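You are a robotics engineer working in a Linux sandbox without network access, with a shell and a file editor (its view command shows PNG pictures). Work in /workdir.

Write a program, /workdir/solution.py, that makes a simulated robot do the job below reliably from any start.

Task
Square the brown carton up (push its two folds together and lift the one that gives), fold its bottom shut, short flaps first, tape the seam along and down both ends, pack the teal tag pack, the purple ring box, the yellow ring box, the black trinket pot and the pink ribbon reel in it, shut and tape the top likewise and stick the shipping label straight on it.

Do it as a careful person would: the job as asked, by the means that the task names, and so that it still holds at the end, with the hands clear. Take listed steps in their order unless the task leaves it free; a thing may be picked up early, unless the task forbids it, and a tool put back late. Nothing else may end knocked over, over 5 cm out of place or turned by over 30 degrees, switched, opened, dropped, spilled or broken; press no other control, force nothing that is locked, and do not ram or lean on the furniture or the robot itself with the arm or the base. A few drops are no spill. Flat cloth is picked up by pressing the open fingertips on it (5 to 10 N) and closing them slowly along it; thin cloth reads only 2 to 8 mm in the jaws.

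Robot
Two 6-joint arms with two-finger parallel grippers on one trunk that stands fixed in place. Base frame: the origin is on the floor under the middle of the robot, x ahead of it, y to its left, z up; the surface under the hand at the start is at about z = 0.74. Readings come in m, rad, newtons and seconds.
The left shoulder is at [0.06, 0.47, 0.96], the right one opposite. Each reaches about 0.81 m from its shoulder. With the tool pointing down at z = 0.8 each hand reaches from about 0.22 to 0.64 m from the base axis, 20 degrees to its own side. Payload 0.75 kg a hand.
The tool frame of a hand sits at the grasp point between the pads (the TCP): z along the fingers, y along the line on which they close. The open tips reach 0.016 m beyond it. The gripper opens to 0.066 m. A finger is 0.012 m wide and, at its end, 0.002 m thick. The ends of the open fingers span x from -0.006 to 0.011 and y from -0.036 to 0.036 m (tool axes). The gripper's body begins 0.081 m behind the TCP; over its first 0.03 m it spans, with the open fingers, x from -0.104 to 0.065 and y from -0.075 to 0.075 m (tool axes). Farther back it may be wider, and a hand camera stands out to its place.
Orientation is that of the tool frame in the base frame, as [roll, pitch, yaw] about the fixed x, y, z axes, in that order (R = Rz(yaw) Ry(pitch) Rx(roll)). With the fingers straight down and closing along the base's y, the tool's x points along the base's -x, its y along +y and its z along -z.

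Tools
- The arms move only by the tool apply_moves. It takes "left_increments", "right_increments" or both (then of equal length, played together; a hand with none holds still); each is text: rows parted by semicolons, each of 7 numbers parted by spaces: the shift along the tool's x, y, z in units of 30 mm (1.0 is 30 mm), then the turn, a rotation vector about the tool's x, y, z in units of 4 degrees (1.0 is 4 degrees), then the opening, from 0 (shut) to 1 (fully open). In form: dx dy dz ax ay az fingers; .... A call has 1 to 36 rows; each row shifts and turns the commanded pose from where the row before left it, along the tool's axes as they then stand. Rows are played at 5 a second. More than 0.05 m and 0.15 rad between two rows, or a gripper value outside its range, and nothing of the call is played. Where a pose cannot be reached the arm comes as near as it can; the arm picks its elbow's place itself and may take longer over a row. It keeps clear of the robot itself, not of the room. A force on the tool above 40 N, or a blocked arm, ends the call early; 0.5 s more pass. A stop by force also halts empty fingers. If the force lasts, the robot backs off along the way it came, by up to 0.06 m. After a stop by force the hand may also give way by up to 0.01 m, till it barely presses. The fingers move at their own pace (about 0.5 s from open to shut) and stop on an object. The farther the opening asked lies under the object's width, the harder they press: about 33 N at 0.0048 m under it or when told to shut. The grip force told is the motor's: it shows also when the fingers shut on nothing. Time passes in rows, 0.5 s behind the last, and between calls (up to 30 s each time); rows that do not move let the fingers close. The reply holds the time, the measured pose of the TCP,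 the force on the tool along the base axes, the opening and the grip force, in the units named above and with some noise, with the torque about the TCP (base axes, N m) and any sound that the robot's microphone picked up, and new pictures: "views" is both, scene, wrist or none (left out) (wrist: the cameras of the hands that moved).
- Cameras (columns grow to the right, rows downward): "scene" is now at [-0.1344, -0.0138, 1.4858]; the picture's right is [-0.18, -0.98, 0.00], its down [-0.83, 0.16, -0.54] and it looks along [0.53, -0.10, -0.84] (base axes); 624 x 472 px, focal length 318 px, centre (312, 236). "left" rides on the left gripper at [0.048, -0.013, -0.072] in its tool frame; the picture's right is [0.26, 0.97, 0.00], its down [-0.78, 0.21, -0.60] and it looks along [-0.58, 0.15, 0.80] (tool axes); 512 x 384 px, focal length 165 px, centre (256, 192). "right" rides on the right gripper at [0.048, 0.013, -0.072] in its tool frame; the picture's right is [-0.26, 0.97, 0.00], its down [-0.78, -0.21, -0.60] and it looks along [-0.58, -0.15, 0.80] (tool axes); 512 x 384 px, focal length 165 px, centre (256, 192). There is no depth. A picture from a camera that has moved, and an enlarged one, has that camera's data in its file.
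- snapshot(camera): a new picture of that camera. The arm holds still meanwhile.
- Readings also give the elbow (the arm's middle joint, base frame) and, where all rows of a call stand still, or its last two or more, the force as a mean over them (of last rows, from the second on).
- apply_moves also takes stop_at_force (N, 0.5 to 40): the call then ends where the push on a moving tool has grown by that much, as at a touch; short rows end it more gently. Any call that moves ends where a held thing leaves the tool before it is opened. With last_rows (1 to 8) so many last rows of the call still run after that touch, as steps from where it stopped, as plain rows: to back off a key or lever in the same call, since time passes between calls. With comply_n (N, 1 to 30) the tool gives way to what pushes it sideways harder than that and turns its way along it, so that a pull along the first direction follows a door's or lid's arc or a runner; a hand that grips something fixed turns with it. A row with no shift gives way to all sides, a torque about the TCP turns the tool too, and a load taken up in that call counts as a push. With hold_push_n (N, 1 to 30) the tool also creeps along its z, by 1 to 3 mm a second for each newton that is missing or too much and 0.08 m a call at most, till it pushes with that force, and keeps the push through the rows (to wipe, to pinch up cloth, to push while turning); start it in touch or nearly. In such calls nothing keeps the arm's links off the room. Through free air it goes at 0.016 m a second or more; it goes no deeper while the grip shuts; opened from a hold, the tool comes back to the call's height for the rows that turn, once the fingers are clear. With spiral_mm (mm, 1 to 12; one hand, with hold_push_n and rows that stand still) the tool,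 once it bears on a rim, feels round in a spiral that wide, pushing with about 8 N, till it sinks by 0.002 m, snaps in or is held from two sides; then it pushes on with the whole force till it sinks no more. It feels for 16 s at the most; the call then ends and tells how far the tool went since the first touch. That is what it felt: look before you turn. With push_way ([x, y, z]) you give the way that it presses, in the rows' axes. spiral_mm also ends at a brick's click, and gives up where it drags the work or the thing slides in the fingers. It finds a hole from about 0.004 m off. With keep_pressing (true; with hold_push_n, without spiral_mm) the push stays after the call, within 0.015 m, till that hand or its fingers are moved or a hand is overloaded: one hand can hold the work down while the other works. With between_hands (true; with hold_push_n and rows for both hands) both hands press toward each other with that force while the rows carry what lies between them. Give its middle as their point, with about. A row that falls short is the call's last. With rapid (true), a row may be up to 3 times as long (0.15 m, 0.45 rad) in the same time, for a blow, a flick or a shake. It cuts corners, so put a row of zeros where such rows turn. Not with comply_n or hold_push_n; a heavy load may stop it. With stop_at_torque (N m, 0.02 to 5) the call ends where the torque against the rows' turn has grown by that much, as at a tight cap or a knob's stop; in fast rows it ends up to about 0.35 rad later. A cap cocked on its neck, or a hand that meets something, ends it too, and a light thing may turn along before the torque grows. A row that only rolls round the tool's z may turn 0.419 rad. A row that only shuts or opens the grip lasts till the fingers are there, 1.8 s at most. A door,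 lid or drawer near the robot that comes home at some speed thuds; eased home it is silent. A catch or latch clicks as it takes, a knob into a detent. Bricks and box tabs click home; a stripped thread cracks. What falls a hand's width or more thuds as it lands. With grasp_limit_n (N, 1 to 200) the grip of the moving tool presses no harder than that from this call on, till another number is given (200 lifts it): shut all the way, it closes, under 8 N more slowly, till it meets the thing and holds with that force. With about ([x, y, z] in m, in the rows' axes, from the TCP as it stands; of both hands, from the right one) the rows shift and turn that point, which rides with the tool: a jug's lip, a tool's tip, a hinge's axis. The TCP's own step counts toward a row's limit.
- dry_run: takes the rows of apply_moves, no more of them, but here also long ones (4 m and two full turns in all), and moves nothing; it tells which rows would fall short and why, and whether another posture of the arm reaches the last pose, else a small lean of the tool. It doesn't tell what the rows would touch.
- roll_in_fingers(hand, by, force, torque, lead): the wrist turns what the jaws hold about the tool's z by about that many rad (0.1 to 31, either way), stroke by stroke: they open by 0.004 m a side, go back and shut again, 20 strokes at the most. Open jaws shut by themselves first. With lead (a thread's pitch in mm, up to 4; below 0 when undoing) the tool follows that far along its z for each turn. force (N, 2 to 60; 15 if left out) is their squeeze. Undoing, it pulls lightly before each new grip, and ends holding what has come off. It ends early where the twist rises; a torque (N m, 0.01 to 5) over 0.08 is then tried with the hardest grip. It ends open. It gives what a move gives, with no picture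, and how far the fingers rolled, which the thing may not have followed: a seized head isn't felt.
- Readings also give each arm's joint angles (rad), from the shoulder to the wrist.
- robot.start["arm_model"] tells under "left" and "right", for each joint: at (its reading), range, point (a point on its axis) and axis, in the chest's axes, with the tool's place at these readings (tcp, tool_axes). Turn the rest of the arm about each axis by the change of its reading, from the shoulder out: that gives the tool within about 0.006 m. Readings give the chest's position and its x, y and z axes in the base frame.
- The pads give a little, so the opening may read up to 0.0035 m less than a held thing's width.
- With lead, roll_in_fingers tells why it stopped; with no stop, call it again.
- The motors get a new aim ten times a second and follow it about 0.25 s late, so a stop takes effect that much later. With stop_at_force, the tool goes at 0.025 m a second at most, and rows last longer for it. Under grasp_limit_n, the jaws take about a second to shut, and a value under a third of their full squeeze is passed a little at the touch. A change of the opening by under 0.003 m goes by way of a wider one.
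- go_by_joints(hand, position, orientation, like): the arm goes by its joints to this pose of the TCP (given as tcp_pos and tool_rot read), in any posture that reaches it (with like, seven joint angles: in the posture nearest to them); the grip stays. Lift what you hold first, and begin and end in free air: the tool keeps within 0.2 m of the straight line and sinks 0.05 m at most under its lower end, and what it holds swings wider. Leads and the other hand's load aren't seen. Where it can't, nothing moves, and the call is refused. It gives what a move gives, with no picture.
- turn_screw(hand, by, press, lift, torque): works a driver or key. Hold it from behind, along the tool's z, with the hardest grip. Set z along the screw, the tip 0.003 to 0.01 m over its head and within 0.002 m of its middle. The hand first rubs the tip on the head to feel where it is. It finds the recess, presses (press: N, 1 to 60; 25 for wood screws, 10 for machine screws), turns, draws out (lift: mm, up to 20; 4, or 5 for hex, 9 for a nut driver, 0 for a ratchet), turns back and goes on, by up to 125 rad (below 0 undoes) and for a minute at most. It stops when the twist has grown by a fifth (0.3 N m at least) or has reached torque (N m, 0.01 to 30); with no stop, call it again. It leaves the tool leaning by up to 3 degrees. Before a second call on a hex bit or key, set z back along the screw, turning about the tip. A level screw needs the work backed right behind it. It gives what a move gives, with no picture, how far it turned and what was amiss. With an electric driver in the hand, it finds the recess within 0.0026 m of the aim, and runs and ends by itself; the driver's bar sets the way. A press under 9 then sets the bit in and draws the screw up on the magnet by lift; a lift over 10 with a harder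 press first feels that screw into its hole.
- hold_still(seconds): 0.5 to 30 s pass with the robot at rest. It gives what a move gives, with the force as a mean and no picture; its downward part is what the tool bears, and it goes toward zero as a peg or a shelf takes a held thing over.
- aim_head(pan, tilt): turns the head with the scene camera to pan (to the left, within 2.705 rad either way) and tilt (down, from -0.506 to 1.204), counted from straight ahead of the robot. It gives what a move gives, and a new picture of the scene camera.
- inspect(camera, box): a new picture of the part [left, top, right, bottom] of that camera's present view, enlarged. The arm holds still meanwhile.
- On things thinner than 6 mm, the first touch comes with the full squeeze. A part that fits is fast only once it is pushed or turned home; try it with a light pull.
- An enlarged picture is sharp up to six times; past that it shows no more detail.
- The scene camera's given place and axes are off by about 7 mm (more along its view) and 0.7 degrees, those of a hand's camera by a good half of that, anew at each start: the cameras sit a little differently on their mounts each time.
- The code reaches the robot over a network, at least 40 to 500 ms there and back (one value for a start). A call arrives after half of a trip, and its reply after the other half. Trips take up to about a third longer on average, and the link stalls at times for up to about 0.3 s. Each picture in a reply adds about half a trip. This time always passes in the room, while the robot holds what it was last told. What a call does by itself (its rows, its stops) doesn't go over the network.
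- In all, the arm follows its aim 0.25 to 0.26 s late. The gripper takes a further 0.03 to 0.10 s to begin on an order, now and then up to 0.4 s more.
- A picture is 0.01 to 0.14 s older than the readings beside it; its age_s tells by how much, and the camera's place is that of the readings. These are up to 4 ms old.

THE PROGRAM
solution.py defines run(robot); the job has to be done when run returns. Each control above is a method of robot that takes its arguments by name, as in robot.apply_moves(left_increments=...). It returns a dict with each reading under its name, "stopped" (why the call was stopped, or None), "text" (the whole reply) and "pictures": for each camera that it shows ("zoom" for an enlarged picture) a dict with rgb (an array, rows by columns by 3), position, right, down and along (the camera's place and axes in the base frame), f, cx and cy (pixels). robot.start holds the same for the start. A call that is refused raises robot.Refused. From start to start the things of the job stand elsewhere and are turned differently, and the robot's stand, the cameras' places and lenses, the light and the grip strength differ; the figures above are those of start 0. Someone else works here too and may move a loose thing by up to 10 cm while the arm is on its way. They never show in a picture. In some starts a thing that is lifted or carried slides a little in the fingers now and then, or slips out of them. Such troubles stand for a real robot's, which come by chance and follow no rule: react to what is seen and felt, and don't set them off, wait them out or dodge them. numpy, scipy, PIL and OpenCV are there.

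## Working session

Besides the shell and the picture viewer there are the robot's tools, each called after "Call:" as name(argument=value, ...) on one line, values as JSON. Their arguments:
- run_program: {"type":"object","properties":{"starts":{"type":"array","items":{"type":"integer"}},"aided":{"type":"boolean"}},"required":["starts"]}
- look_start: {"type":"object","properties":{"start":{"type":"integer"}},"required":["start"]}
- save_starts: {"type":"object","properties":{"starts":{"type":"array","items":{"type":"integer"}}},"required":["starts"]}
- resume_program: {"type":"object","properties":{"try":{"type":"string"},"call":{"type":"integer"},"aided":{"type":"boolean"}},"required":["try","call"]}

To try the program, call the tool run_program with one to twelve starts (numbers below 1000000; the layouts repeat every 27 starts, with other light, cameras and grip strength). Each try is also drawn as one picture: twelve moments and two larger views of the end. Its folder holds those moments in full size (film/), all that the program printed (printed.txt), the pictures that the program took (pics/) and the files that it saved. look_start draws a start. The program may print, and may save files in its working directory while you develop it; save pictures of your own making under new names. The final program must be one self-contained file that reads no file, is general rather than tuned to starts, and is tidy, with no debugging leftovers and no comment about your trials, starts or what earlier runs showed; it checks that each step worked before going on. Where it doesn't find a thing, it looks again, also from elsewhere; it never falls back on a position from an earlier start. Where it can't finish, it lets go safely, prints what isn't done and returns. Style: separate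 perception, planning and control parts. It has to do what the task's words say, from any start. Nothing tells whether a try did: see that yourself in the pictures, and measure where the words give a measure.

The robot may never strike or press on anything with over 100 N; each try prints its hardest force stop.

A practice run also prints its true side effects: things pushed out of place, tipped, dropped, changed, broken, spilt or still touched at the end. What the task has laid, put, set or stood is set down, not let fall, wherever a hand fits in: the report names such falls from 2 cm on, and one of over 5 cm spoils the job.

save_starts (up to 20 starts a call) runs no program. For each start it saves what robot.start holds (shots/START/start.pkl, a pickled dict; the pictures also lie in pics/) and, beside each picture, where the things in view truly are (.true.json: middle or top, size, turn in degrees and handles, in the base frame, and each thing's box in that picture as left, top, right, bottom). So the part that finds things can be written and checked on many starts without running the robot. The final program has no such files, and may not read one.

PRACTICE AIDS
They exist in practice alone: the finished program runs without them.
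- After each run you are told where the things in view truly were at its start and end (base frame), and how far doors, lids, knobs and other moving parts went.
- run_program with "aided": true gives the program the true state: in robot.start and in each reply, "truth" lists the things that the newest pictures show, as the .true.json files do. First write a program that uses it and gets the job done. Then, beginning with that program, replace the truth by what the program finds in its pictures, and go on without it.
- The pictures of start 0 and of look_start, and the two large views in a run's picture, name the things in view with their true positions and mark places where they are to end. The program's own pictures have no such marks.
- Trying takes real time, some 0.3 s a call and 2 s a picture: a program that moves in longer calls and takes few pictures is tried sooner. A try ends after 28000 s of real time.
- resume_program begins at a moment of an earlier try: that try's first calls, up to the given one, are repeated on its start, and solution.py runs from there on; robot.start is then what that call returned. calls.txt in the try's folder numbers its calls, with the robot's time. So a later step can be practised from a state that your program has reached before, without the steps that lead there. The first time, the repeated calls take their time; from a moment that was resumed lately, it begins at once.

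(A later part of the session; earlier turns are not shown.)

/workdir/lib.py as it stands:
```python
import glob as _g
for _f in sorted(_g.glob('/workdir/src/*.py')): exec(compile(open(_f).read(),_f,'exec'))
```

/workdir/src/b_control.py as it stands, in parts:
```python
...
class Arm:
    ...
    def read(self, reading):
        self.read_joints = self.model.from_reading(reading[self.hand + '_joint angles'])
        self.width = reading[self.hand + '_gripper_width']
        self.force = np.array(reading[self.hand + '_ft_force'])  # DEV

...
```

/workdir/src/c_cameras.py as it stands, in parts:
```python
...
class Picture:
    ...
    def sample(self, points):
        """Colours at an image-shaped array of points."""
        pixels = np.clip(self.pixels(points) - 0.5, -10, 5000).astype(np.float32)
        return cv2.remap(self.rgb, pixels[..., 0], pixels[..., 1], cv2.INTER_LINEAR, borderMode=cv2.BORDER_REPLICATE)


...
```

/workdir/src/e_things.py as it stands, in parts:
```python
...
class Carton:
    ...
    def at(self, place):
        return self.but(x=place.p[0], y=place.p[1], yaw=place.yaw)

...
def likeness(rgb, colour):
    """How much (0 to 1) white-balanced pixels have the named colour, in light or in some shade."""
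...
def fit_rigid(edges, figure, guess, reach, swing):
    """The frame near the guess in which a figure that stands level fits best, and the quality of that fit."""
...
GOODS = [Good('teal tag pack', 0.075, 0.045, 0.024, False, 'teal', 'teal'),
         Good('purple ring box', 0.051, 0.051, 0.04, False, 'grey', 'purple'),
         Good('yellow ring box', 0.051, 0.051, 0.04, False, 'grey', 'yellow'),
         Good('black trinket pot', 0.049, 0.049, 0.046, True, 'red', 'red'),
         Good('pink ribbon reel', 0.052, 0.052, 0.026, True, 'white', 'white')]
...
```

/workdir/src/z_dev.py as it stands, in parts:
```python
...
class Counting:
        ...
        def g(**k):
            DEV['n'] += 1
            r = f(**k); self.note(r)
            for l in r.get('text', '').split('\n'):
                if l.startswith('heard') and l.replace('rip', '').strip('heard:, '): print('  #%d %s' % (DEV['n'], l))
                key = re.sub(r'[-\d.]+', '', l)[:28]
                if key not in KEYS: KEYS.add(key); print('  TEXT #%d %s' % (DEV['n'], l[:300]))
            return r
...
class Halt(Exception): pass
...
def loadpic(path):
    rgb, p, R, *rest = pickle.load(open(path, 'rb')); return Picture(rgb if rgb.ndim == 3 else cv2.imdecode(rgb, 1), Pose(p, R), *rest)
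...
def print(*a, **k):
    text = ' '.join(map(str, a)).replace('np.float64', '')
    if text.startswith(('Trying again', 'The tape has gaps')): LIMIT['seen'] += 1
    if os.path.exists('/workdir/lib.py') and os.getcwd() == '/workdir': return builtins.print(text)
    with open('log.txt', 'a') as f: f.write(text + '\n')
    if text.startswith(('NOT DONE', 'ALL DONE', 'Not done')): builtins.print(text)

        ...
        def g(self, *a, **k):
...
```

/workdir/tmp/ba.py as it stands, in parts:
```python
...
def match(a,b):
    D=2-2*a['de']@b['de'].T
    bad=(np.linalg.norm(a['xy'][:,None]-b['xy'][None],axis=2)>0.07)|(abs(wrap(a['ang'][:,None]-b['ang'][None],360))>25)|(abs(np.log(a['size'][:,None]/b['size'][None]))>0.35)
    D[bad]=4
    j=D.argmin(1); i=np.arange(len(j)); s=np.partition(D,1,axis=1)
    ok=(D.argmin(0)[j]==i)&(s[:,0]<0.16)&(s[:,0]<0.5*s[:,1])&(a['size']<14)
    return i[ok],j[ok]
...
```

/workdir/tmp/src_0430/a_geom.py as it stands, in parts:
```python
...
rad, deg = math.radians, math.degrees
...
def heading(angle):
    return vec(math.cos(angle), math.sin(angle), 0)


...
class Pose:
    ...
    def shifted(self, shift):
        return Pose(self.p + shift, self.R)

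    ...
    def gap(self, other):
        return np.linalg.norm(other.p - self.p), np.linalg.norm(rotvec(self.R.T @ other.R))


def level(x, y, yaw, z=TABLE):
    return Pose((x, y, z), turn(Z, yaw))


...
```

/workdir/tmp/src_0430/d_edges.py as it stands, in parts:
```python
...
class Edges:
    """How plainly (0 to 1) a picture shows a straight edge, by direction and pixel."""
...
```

```bash
cd /workdir && cat src/c_cameras.py | sed -n 60,217p
```

```text
        unlike = 2 - 2 * self.codes @ other.codes.T
        i, j = np.nonzero(unlike < 0.32)
        fits = ((np.linalg.norm(self.spots[i] - other.spots[j], axis=1) < 0.09 / self.STEP)
                & (np.abs(wrap(self.angles[i] - other.angles[j], 360)) < 25)
                & (np.abs(np.log(self.sizes[i] / other.sizes[j])) < 0.4))
        table = np.full(unlike.shape, 4, np.float32)
        table[i[fits], j[fits]] = unlike[i[fits], j[fits]]
        i, j = np.arange(len(table)), table.argmin(1)
        best, second = np.partition(table, 1, axis=1)[:, :2].T
        clear = (table.argmin(0)[j] == i) & (best < 0.16) & (best < 0.5 * second)
        i, j = i[clear], j[clear]
        if len(i) < 8:
            return []
        agree = cv2.findHomography(self.spots[i], other.spots[j], cv2.RANSAC, slack / self.STEP)[1]
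        return list(zip(i[agree[:, 0] > 0], j[agree[:, 0] > 0])) if agree is not None and agree.sum() >= 7 else []


def feature_tracks(pictures):
    """Sightings of points common to several pictures: (picture index, track index, ray slopes)."""
    upright = Pose((0.63, 0, TABLE), tool_axes(vec(0.87, 0, -0.5), vec(-0.5, 0, -0.87)))
    level = Pose((0, 0, TABLE + 0.015), tool_axes(-Z, -X))
    planes = [(grid(upright, (-0.25, 0.5), (-0.42, 0.06), Features.STEP), 0.003),
              (grid(level, (-0.38, 0.6), (-0.72, -0.2), Features.STEP), 0.01)]
    sightings, links = {}, []
    for plane, (points, slack) in enumerate(planes):
        found = [Features(picture, points) for picture in pictures]
        for a, b in zip(*np.triu_indices(len(found), 1)):
            for pair in found[a].matches(found[b], slack):
                keys = [(view, plane, *found[view].flat[k].round(5)) for view, k in zip((a, b), pair)]
                links.append([sightings.setdefault(key, len(sightings)) for key in keys])
    if not links:
        raise Trouble('the cameras see nothing in common')
    graph = sparse.coo_matrix((np.ones(len(links)), np.transpose(links)), shape=(len(sightings),) * 2)
    track = sparse.csgraph.connected_components(graph, directed=False)[1]
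    table = np.array(list(sightings))
    view = table[:, 0].astype(int)
    length = np.bincount(track)
    distinct = np.bincount(np.unique(np.c_[track, view], axis=0)[:, 0])
    keep = ((length >= 3) & (length == distinct))[track]
    return view[keep], np.unique(track[keep], return_inverse=True)[1], table[keep, 2:]


class Calibration:
    """Joint offsets and camera mounts, found by making the rays of all cameras meet."""

    SPREAD = np.r_[np.tile([0.03] * 6 + [0.004] * 3 + [0.008] * 3, 2), [0.007] * 3, [0.012] * 3]

    def __init__(self):
        self.values = np.zeros(len(self.SPREAD))
        self.views = []  # (camera, its pose as given, joint readings)
        self.tracks = None
        self.touches = {}  # hand: (joint readings, a point of the tool, its true height)

    def offsets(self, hand):
        return self.values[12 * HANDS.index(hand):][:6]

    def true_pose(self, camera, given, read_joints):
        """Where a camera truly stood that was reported at `given`."""
        if camera == 'scene':
            return given @ nudge(self.values[24:])
        model = ARMS[camera]
        mount = model.tool(read_joints).inv() @ given @ nudge(self.values[12 * HANDS.index(camera) + 6:])
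        return model.tool(read_joints + self.offsets(camera)) @ mount

    def misses(self, weight):
        """By what angle each ray misses the point where the rays of its track come nearest."""
        view, track, flat = self.tracks
        poses = [self.true_pose(*shot) for shot in self.views]
        origin = np.array([pose.p for pose in poses])[view]
        ray = np.einsum('nij,nj->ni', np.array([pose.R for pose in poses])[view], np.c_[flat, np.ones(len(flat))])
        ray /= np.linalg.norm(ray, axis=1, keepdims=True)
        across = (np.eye(3) - ray[:, :, None] * ray[:, None, :]) * weight[:, None, None]
        gather = sparse.csr_matrix((np.ones(len(track)), (track, np.arange(len(track)))))
        normal = (gather @ across.reshape(-1, 9)).reshape(-1, 3, 3) + 1e-6 * np.eye(3)
        pull = gather @ np.einsum('nij,nj->ni', across, origin) + 1e-6 * vec(0.6, 0, 0.8)
        seen = np.linalg.solve(normal, pull[..., None])[track, :, 0] - origin
        return np.cross(ray, seen) / np.linalg.norm(seen, axis=1, keepdims=True)

    def fit(self):
        """Fit the values to the tracks and touches. Returns their doubt (m) at the tools."""
        def costs(values):
            self.values = values
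            heights = [(ARMS[hand].tool(joints + self.offsets(hand)).at(point)[2] - height) / 0.001
                       for hand, (joints, point, height) in self.touches.items()]
            return np.r_[(self.misses(weight) * np.sqrt(weight)[:, None]).ravel() / 0.004, heights, values / self.SPREAD]

        weight, values = np.ones(len(self.tracks[0])), self.values
        for _ in range(10):
            now = costs(values)
            slopes = np.transpose([(costs(values + step) - now) / 1e-6 for step in 1e-6 * np.eye(len(values))])
            self.values = values = values - np.linalg.lstsq(slopes, now, rcond=None)[0]
            miss = np.linalg.norm(self.misses(weight), axis=1)
            weight = 1 / (1 + (miss / (2 * np.median(miss))) ** 2)
        spread = np.sqrt(np.diag(np.linalg.inv(slopes.T @ slopes)))
        print('calibration', len(miss), np.bincount(self.tracks[0]), round(np.median(miss), 4), (0.4 * spread[[0, 1, 2, 12, 13, 14]].max() * 1000).round(1))  # DEV
        return 0.4 * spread[[0, 1, 2, 12, 13, 14]].max() + np.median(miss)


class Eyes:
    """Takes pictures whose camera poses are the true ones."""

    TABLE_COLOUR = vec(190, 150, 110)

    def __init__(self, driver):
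        self.driver = driver
        self.calibration = Calibration()
        self.gains = {}  # for each camera, what gives the table its usual colour
        self.head = None

    def aim_head(self, pan, tilt):
        self.head = Picture.given(self.driver.call('aim_head', pan=pan, tilt=tilt)['pictures']['scene'])

    def raw(self, camera, box=None):
        """A shot as the robot reports it: (camera, picture, joint readings)."""
        if box is None:
            data = self.driver.call('snapshot', camera=camera)['pictures'][camera]
        else:
            data = self.driver.call('inspect', camera=camera, box=box)['pictures']['zoom']
        joints = self.driver.arms[camera].read_joints if camera in HANDS else None
        return camera, Picture.given(data), joints

    def corrected(self, shot):
        camera, picture, joints = shot
        return Picture(picture.rgb, self.calibration.true_pose(camera, picture.pose, joints), picture.f,
                       picture.centre, self.gains.get(camera))

    def look(self, camera):
        return self.corrected(self.raw(camera))

    def box_around(self, point, radius):
        """The part of the head camera's view that holds a ball, shaped like the whole view."""
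        head = self.corrected(('scene', self.head, None))
        size = np.array(head.rgb.shape[1::-1])
        half = np.minimum(size / size[1] * head.f * radius / head.pose.local(point)[2], size / 2)
        middle = np.clip(head.pixels(point), half, size - half)
        return [int(round(v)) for v in (*(middle - half), *(middle + half))]

    def zoom(self, point, radius):
        """An enlarged picture of the head camera around a point."""
        return self.corrected(self.raw('scene', self.box_around(point, radius)))

    def learn(self, shots):
        """Calibrate by shots of the same things from many places. Returns the doubt (m) that is left."""
        self.calibration.views = [(camera, picture.pose, joints) for camera, picture, joints in shots]
        self.calibration.tracks = feature_tracks([picture for _, picture, _ in shots])
        table = grid(level(0, 0, 0), (0.3, 0.6), (-0.6, 0), 0.004)
        for name in ('scene', *HANDS):
            colours = np.concatenate([picture.sample(table)[picture.shows(table)] for camera, picture, _ in shots if camera == name])
            self.gains[name] = self.TABLE_COLOUR / np.median(colours[colours[:, 0] > 1.2 * colours[:, 2]], 0)
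        return self.refit()

    def refit(self):
        doubt = self.calibration.fit()
        for hand, arm in self.driver.arms.items():
            arm.set_offsets(self.calibration.offsets(hand))
        return doubt
```

```bash
cd /workdir && cat > tmp/g2.py <<'EOF'
import sys; sys.path.insert(0,'/workdir')
from lib import *
import glob,re
DEV['pics']=False
def evidence(good,pic,frame):
    pts=frame.at(np.array([(x,y,good.height) for x in np.linspace(-1,1,11)*good.radius*.8 for y in np.linspace(-1,1,11)*good.radius*.8 if math.hypot(x,y)<.8*good.radius]))
    rgb=pic.sample(pts[None])[0]*pic.gains
    return np.maximum(likeness(rgb,good.middle),likeness(rgb,good.rim)).mean()
for s in (2,3,5,10,11):
    lines=open('runs/080_start%d/log.txt'%s).read().split('\n')
    rows=[(lines[i-1],l) for i,l in enumerate(lines) if l.startswith('   off')]
    for f,(a,b) in zip(sorted(glob.glob('runs/080_start%d/g*.pic'%s)),rows):
        m=re.match(r'\s*(\w+) \[(.*?)\] (\S+) q(\S+)',a); good=[g for g in GOODS if g.name.startswith(m[1])][0]
        p=np.array(m[2].split(),float); F=level(p[0],p[1],rad(float(m[3])),p[2]); pic=loadpic(f)
        sys.stdout.write('%d %s %s y%.2f q%s e%.2f shifted %.2f %.2f| '%(s,f[-8:-4],m[1][:4],p[1],m[4],evidence(good,pic,F),evidence(good,pic,F.shifted(.03*X)),evidence(good,pic,F.shifted(-.03*Y))))
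    sys.stdout.write('\n')
EOF
python3 tmp/g2.py
```

```text
2 0302 teal y0.07 q0.39 e0.39 shifted 0.55 0.00| 
3 0324 teal y0.03 q0.67 e0.57 shifted 0.52 0.15| 3 0333 teal y-0.27 q0.54 e0.15 shifted 0.08 0.07| 3 0340 purp y0.20 q0.56 e0.69 shifted 0.29 0.19| 3 0353 purp y-0.06 q0.56 e0.10 shifted 0.19 0.13| 3 0362 purp y-0.26 q0.41 e0.10 shifted 0.05 0.11| 3 0369 yell y0.20 q0.57 e0.28 shifted 0.08 0.12| 3 0382 yell y-0.06 q0.49 e0.71 shifted 0.21 0.26| 3 0391 yell y-0.34 q0.47 e0.17 shifted 0.18 0.05| 3 0398 blac y0.12 q0.47 e0.92 shifted 0.21 0.24| 3 0411 blac y-0.06 q0.46 e0.60 shifted 0.18 0.15| 3 0420 blac y-0.25 q0.44 e0.72 shifted 0.18 0.10| 3 0427 pink y0.12 q0.53 e0.23 shifted 0.06 0.08| 3 0436 pink y-0.33 q0.48 e0.25 shifted 0.05 0.28| 
5 0286 teal y0.21 q0.67 e0.08 shifted 0.05 0.06| 5 0293 teal y0.21 q0.68 e0.08 shifted 0.03 0.06| 5 0306 teal y-0.02 q0.67 e0.05 shifted 0.03 0.24| 5 0315 teal y-0.22 q0.58 e0.24 shifted 0.14 0.06| 5 0322 purp y0.26 q0.58 e0.56 shifted 0.25 0.22| 5 0335 purp y-0.01 q0.53 e0.85 shifted 0.31 0.26| 5 0344 purp y-0.22 q0.57 e0.35 shifted 0.07 0.17| 5 0351 yell y0.16 q0.51 e0.54 shifted 0.11 0.33| 5 0364 yell y-0.01 q0.51 e0.68 shifted 0.30 0.19| 5 0373 yell y-0.30 q0.50 e0.18 shifted 0.08 0.05| 5 0380 blac y0.26 q0.47 e0.91 shifted 0.25 0.29| 5 0393 blac y-0.02 q0.46 e0.74 shifted 0.17 0.18| 5 0402 blac y-0.21 q0.50 e0.84 shifted 0.19 0.15| 5 0409 pink y0.16 q0.47 e0.60 shifted 0.30 0.20| 5 0422 pink y-0.01 q0.49 e0.63 shifted 0.26 0.23| 5 0431 pink y-0.30 q0.48 e0.05 shifted 0.01 0.12| 
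10 0299 teal y0.08 q0.63 e0.48 shifted 0.47 0.16| 10 0312 teal y-0.02 q0.64 e0.14 shifted 0.05 0.38| 10 0321 teal y-0.23 q0.54 e0.06 shifted 0.03 0.07| 10 0328 purp y0.24 q0.55 e0.51 shifted 0.31 0.20| 10 0341 purp y-0.02 q0.57 e0.24 shifted 0.26 0.10| 10 0350 purp y-0.21 q0.49 e0.04 shifted 0.05 0.11| 10 0357 yell y0.25 q0.55 e0.26 shifted 0.08 0.10| 10 0370 yell y-0.02 q0.56 e0.59 shifted 0.17 0.18| 10 0379 yell y-0.29 q0.53 e0.53 shifted 0.13 0.13| 10 0386 blac y0.16 q0.45 e0.96 shifted 0.23 0.25| 10 0399 blac y-0.02 q0.44 e0.96 shifted 0.23 0.23| 10 0408 blac y-0.21 q0.46 e0.53 shifted 0.08 0.15| 10 0415 pink y0.17 q0.56 e0.75 shifted 0.28 0.32| 10 0428 pink y-0.02 q0.52 e0.52 shifted 0.28 0.13| 10 0437 pink y-0.29 q0.52 e0.58 shifted 0.17 0.28| 
11 0281 teal y0.29 q0.65 e0.64 shifted 0.51 0.19| 11 0294 teal y-0.02 q0.65 e0.08 shifted 0.05 0.34| 11 0303 teal y-0.23 q0.47 e0.08 shifted 0.04 0.07| 11 0310 purp y0.12 q0.55 e0.45 shifted 0.25 0.25| 11 0323 purp y-0.02 q0.54 e0.76 shifted 0.30 0.33| 11 0332 purp y-0.22 q0.40 e0.06 shifted 0.04 0.12| 11 0339 yell y0.11 q0.48 e0.61 shifted 0.10 0.25| 11 0352 yell y-0.02 q0.53 e0.64 shifted 0.22 0.21| 11 0361 yell y-0.29 q0.49 e0.26 shifted 0.21 0.08| 11 0368 blac y0.21 q0.47 e0.93 shifted 0.22 0.23| 11 0381 blac y-0.02 q0.46 e0.68 shifted 0.18 0.16| 11 0390 blac y-0.22 q0.47 e0.62 shifted 0.15 0.12| 11 0397 pink y0.20 q0.55 e0.67 shifted 0.25 0.26| 11 0410 pink y-0.02 q0.52 e0.58 shifted 0.29 0.16| 11 0419 pink y-0.29 q0.50 e0.46 shifted 0.11 0.27| 
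```

```bash
cd /workdir && cat > tmp/g3.py <<'EOF'
import sys; sys.path.insert(0,'/workdir')
from lib import *
import glob,re,collections
DEV['pics']=False
S=collections.defaultdict(lambda:([],[]))
rng=np.random.default_rng(0)
for s in (3,5,10,11):
    lines=open('runs/080_start%d/log.txt'%s).read().split('\n')
    rows=[(lines[i-1],l) for i,l in enumerate(lines) if l.startswith('   off')]
    for f,(a,b) in zip(sorted(glob.glob('runs/080_start%d/g*.pic'%s)),rows):
        m=re.match(r'\s*(\w+) \[(.*?)\] (\S+) q(\S+)',a); good=[g for g in GOODS if g.name.startswith(m[1])][0]
        p=np.array(m[2].split(),float); F=level(p[0],p[1],rad(float(m[3])),p[2]); E=Edges(loadpic(f))
        key=(m[1],p[1]<-.15); S[key][0].append(float(m[4]))
        for k in range(4):
            G=F.shifted(rng.uniform(.025,.05)*heading(k*math.pi/2+rng.normal(0,.3))); fr,q=fit_rigid(E,good.body,G,.01,rad(10))
            if fr.gap(G)[0]<.013: S[key][1].append(round(q,2))
for k,(a,b) in sorted(S.items()): print(k,'true',sorted(a)[:3],'false',sorted(b)[::-1][:6],len(b))
EOF
time python3 tmp/g3.py; sed -n 100,201p src/d_edges.py
```

```text
('black', np.False_) true [0.44, 0.45, 0.46] false [(0.26), (0.2), (0.2), (0.19), (0.19), (0.18)] 19
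('black', np.True_) true [0.44, 0.46, 0.47] false [(0.23), (0.22), (0.17), (0.15), (0.14), (0.12)] 8
('pink', np.False_) true [0.47, 0.49, 0.52] false [(0.25), (0.2), (0.19), (0.19), (0.18), (0.18)] 22
('pink', np.True_) true [0.48, 0.48, 0.5] false [(0.23), (0.23), (0.21), (0.17), (0.1)] 5
('purple', np.False_) true [0.53, 0.54, 0.55] false [(0.42), (0.39), (0.35), (0.33), (0.27), (0.27)] 14
('purple', np.True_) true [0.4, 0.41, 0.49] false [(0.4), (0.36), (0.36), (0.33), (0.32), (0.28)] 10
('teal', np.False_) true [0.63, 0.64, 0.65] false [(0.45), (0.44), (0.43), (0.42), (0.41), (0.38)] 14
('teal', np.True_) true [0.47, 0.54, 0.54] false [(0.37), (0.32), (0.32), (0.26), (0.25), (0.24)] 8
('yellow', np.False_) true [0.48, 0.49, 0.51] false [(0.37), (0.34), (0.33), (0.33), (0.32), (0.31)] 16
('yellow', np.True_) true [0.47, 0.49, 0.5] false [(0.47), (0.44), (0.33), (0.33), (0.29), (0.23)] 10
        """The table's values at the pixels, for edges in these directions; nought outside the picture."""
        way = np.round(np.arctan2(tangents[..., 1], tangents[..., 0]) * self.WAYS / math.pi).astype(int) % self.WAYS
        height, width = self.known.shape[1:]
        inside = (x >= 0) & (x < width) & (y >= 0) & (y < height)
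        return np.take(table, ((way * height + y.astype(int)) * width + x.astype(int)) * inside) * inside


class Match:
    """The values for which a shape (a function from values to a Figure) lies best on a picture's edges."""

    STEP, SPACING = 0.005, 0.007

    def __init__(self, edges, shape, guess, doubt):
        self.edges, self.picture, self.shape = edges, edges.picture, shape
        self.guess, self.doubt = np.array(guess, float), np.array(doubt, float)
        self.values = self.guess.copy()
        figure = shape(self.guess)
        self.stations = figure.stations(self.SPACING)
        self.scale = self.picture.f / self.picture.pose.local(figure.lines.mean((0, 1)))[2]
        self.size = np.linalg.norm(np.ptp(figure.lines.reshape(-1, 3), axis=0)) / 2
        self.wide = edges.spread(0.6 * self.STEP * self.scale)
        self.quality = self.score = 0.0

    def view(self, values):
        """The figure's points, their lines' directions in the picture, and how much each point counts.

        Points that fall together in the picture share one count.
        """
        figure = self.shape(values)
        points, ends = figure.points(self.stations), figure.lines[self.stations[0]]
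        run = self.picture.pixels(ends[:, 1]) - self.picture.pixels(ends[:, 0])
        tangents = run / (np.linalg.norm(run, axis=1, keepdims=True) + 1e-9)
        seen = ~figure.hides(points, self.picture.pose.p)
        pixels = self.picture.pixels(points[seen]) / (self.SPACING * self.scale)
        pairs = spatial.cKDTree(np.c_[pixels, 2 * tangents[seen] ** 2]).query_pairs(0.7, output_type='ndarray')
        weight = np.zeros(len(points))
        weight[seen] = 1 / (1 + np.bincount(pairs.ravel(), minlength=seen.sum()))
        return points, tangents, weight

    def rough(self, values):
        points, tangents, weight = self.view(values)
        return (self.edges.read(self.wide, *self.picture.pixels(points).T, tangents) - Edges.CHANCE) @ weight

    def places(self, reach, swing, count):
        """The best few values that differ from the guess by a level shift and a turn (the first three values)."""
        steps = np.arange(-round(reach / self.STEP), round(reach / self.STEP) + 1) * self.STEP
        shifts = np.stack(np.meshgrid(steps, steps, [0], indexing='ij'), -1) @ self.picture.pose.R
        turns = np.linspace(-swing, swing, 1 + 2 * math.ceil(swing / min(0.2, 2 * self.STEP / self.size)))
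        scores = []
        for angle in turns:
            points, tangents, weight = self.view(self.guess + angle * np.eye(len(self.guess))[2])
            used = np.flatnonzero(weight)[::1 + np.count_nonzero(weight) // 200]
            local = self.picture.pose.local(points[used]).T.astype(np.float32)[:, None, None]
            x, y, z = local + np.moveaxis(shifts, -1, 0).astype(np.float32)
            z = np.maximum(z, 0.01)
            x, y = (float(centre) + float(self.picture.f) * side / z for centre, side in zip(self.picture.centre, (x, y)))
            scores.append(self.edges.read(self.wide, x, y, tangents[used]) @ weight[used] * weight.sum() / weight[used].sum())
        scores = np.array(scores)
        peaks = np.argwhere(scores == ndimage.maximum_filter(scores, 5))
        best = peaks[np.argsort(-scores[tuple(peaks.T)])[:count]]
        return [np.r_[self.guess[:3] + (steps[i], steps[j], turns[k]), self.guess[3:]] for k, i, j in best
                if scores.max() - scores[k, i, j] <= 0.25 * abs(scores.max())]

    def scan(self, values, index, options):
        """The values with one of them set to the best of its options."""
        trials = np.tile(values, (len(options), 1))
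        trials[:, index] = options
        offs = (options - self.guess[index]) / self.doubt[index]
        return trials[np.argmax([self.rough(trial) for trial in trials] - 0.6 * offs ** 2)]

    def refine(self, values):
        """Draw the lines onto the nearest edges, looking less and less far to their sides."""
        sides = np.arange(-12, 12.1, 0.5)
        for window in np.geomspace(max(2.0, self.STEP * self.scale), 1.5, 12):
            points, tangents, weight = self.view(values)
            pixels, normals = self.picture.pixels(points), tangents[:, ::-1] * (-1, 1)
            weight = weight * self.edges.read(self.edges.known, *pixels.T, tangents)
            found = self.edges.read(self.edges.sharp, *(pixels.T[..., None] + normals.T[..., None] * sides), tangents[:, None])
            pull = found * np.exp(-0.5 * (sides / window) ** 2)
            miss = pull @ sides / (pull.sum(1) + 1e-6)
            trust = np.sqrt(weight * pull.max(1)) / (2 * window)
            slopes = np.transpose([((self.picture.pixels(self.shape(values + step).points(self.stations)) - pixels) * normals).sum(1)
                                   for step in 1e-3 * np.diag(self.doubt)]) / 1e-3
            change = np.linalg.lstsq(np.r_[slopes * trust[:, None], np.eye(len(values))],
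                                     np.r_[1.3 * miss * trust, (self.guess - values) / self.doubt], rcond=None)[0]
            values = values + change * self.doubt
        plain = (found * np.exp(-0.5 * (sides / max(2.0, 0.002 * self.scale)) ** 2)).max(1)
        return values, (plain - Edges.CHANCE) @ weight, plain @ weight / (weight.sum() + 10)

    def solve(self, starts=None, scanned=None):
        """Refine from each start, trying the options in {index: options} on the way, and keep the best."""
        results = []
        for values in [self.guess] if starts is None else starts:
            for _ in range(2 if scanned else 1):
                for index, options in (scanned or {}).items():
                    values = self.scan(values, index, options)
                values, score, quality = self.refine(values)
            results.append((values, score, quality))
        self.values, self.score, self.quality = max(results, key=lambda result: result[1])
        return self


real	0m12.741s
user	0m12.309s
sys	0m0.572s
```

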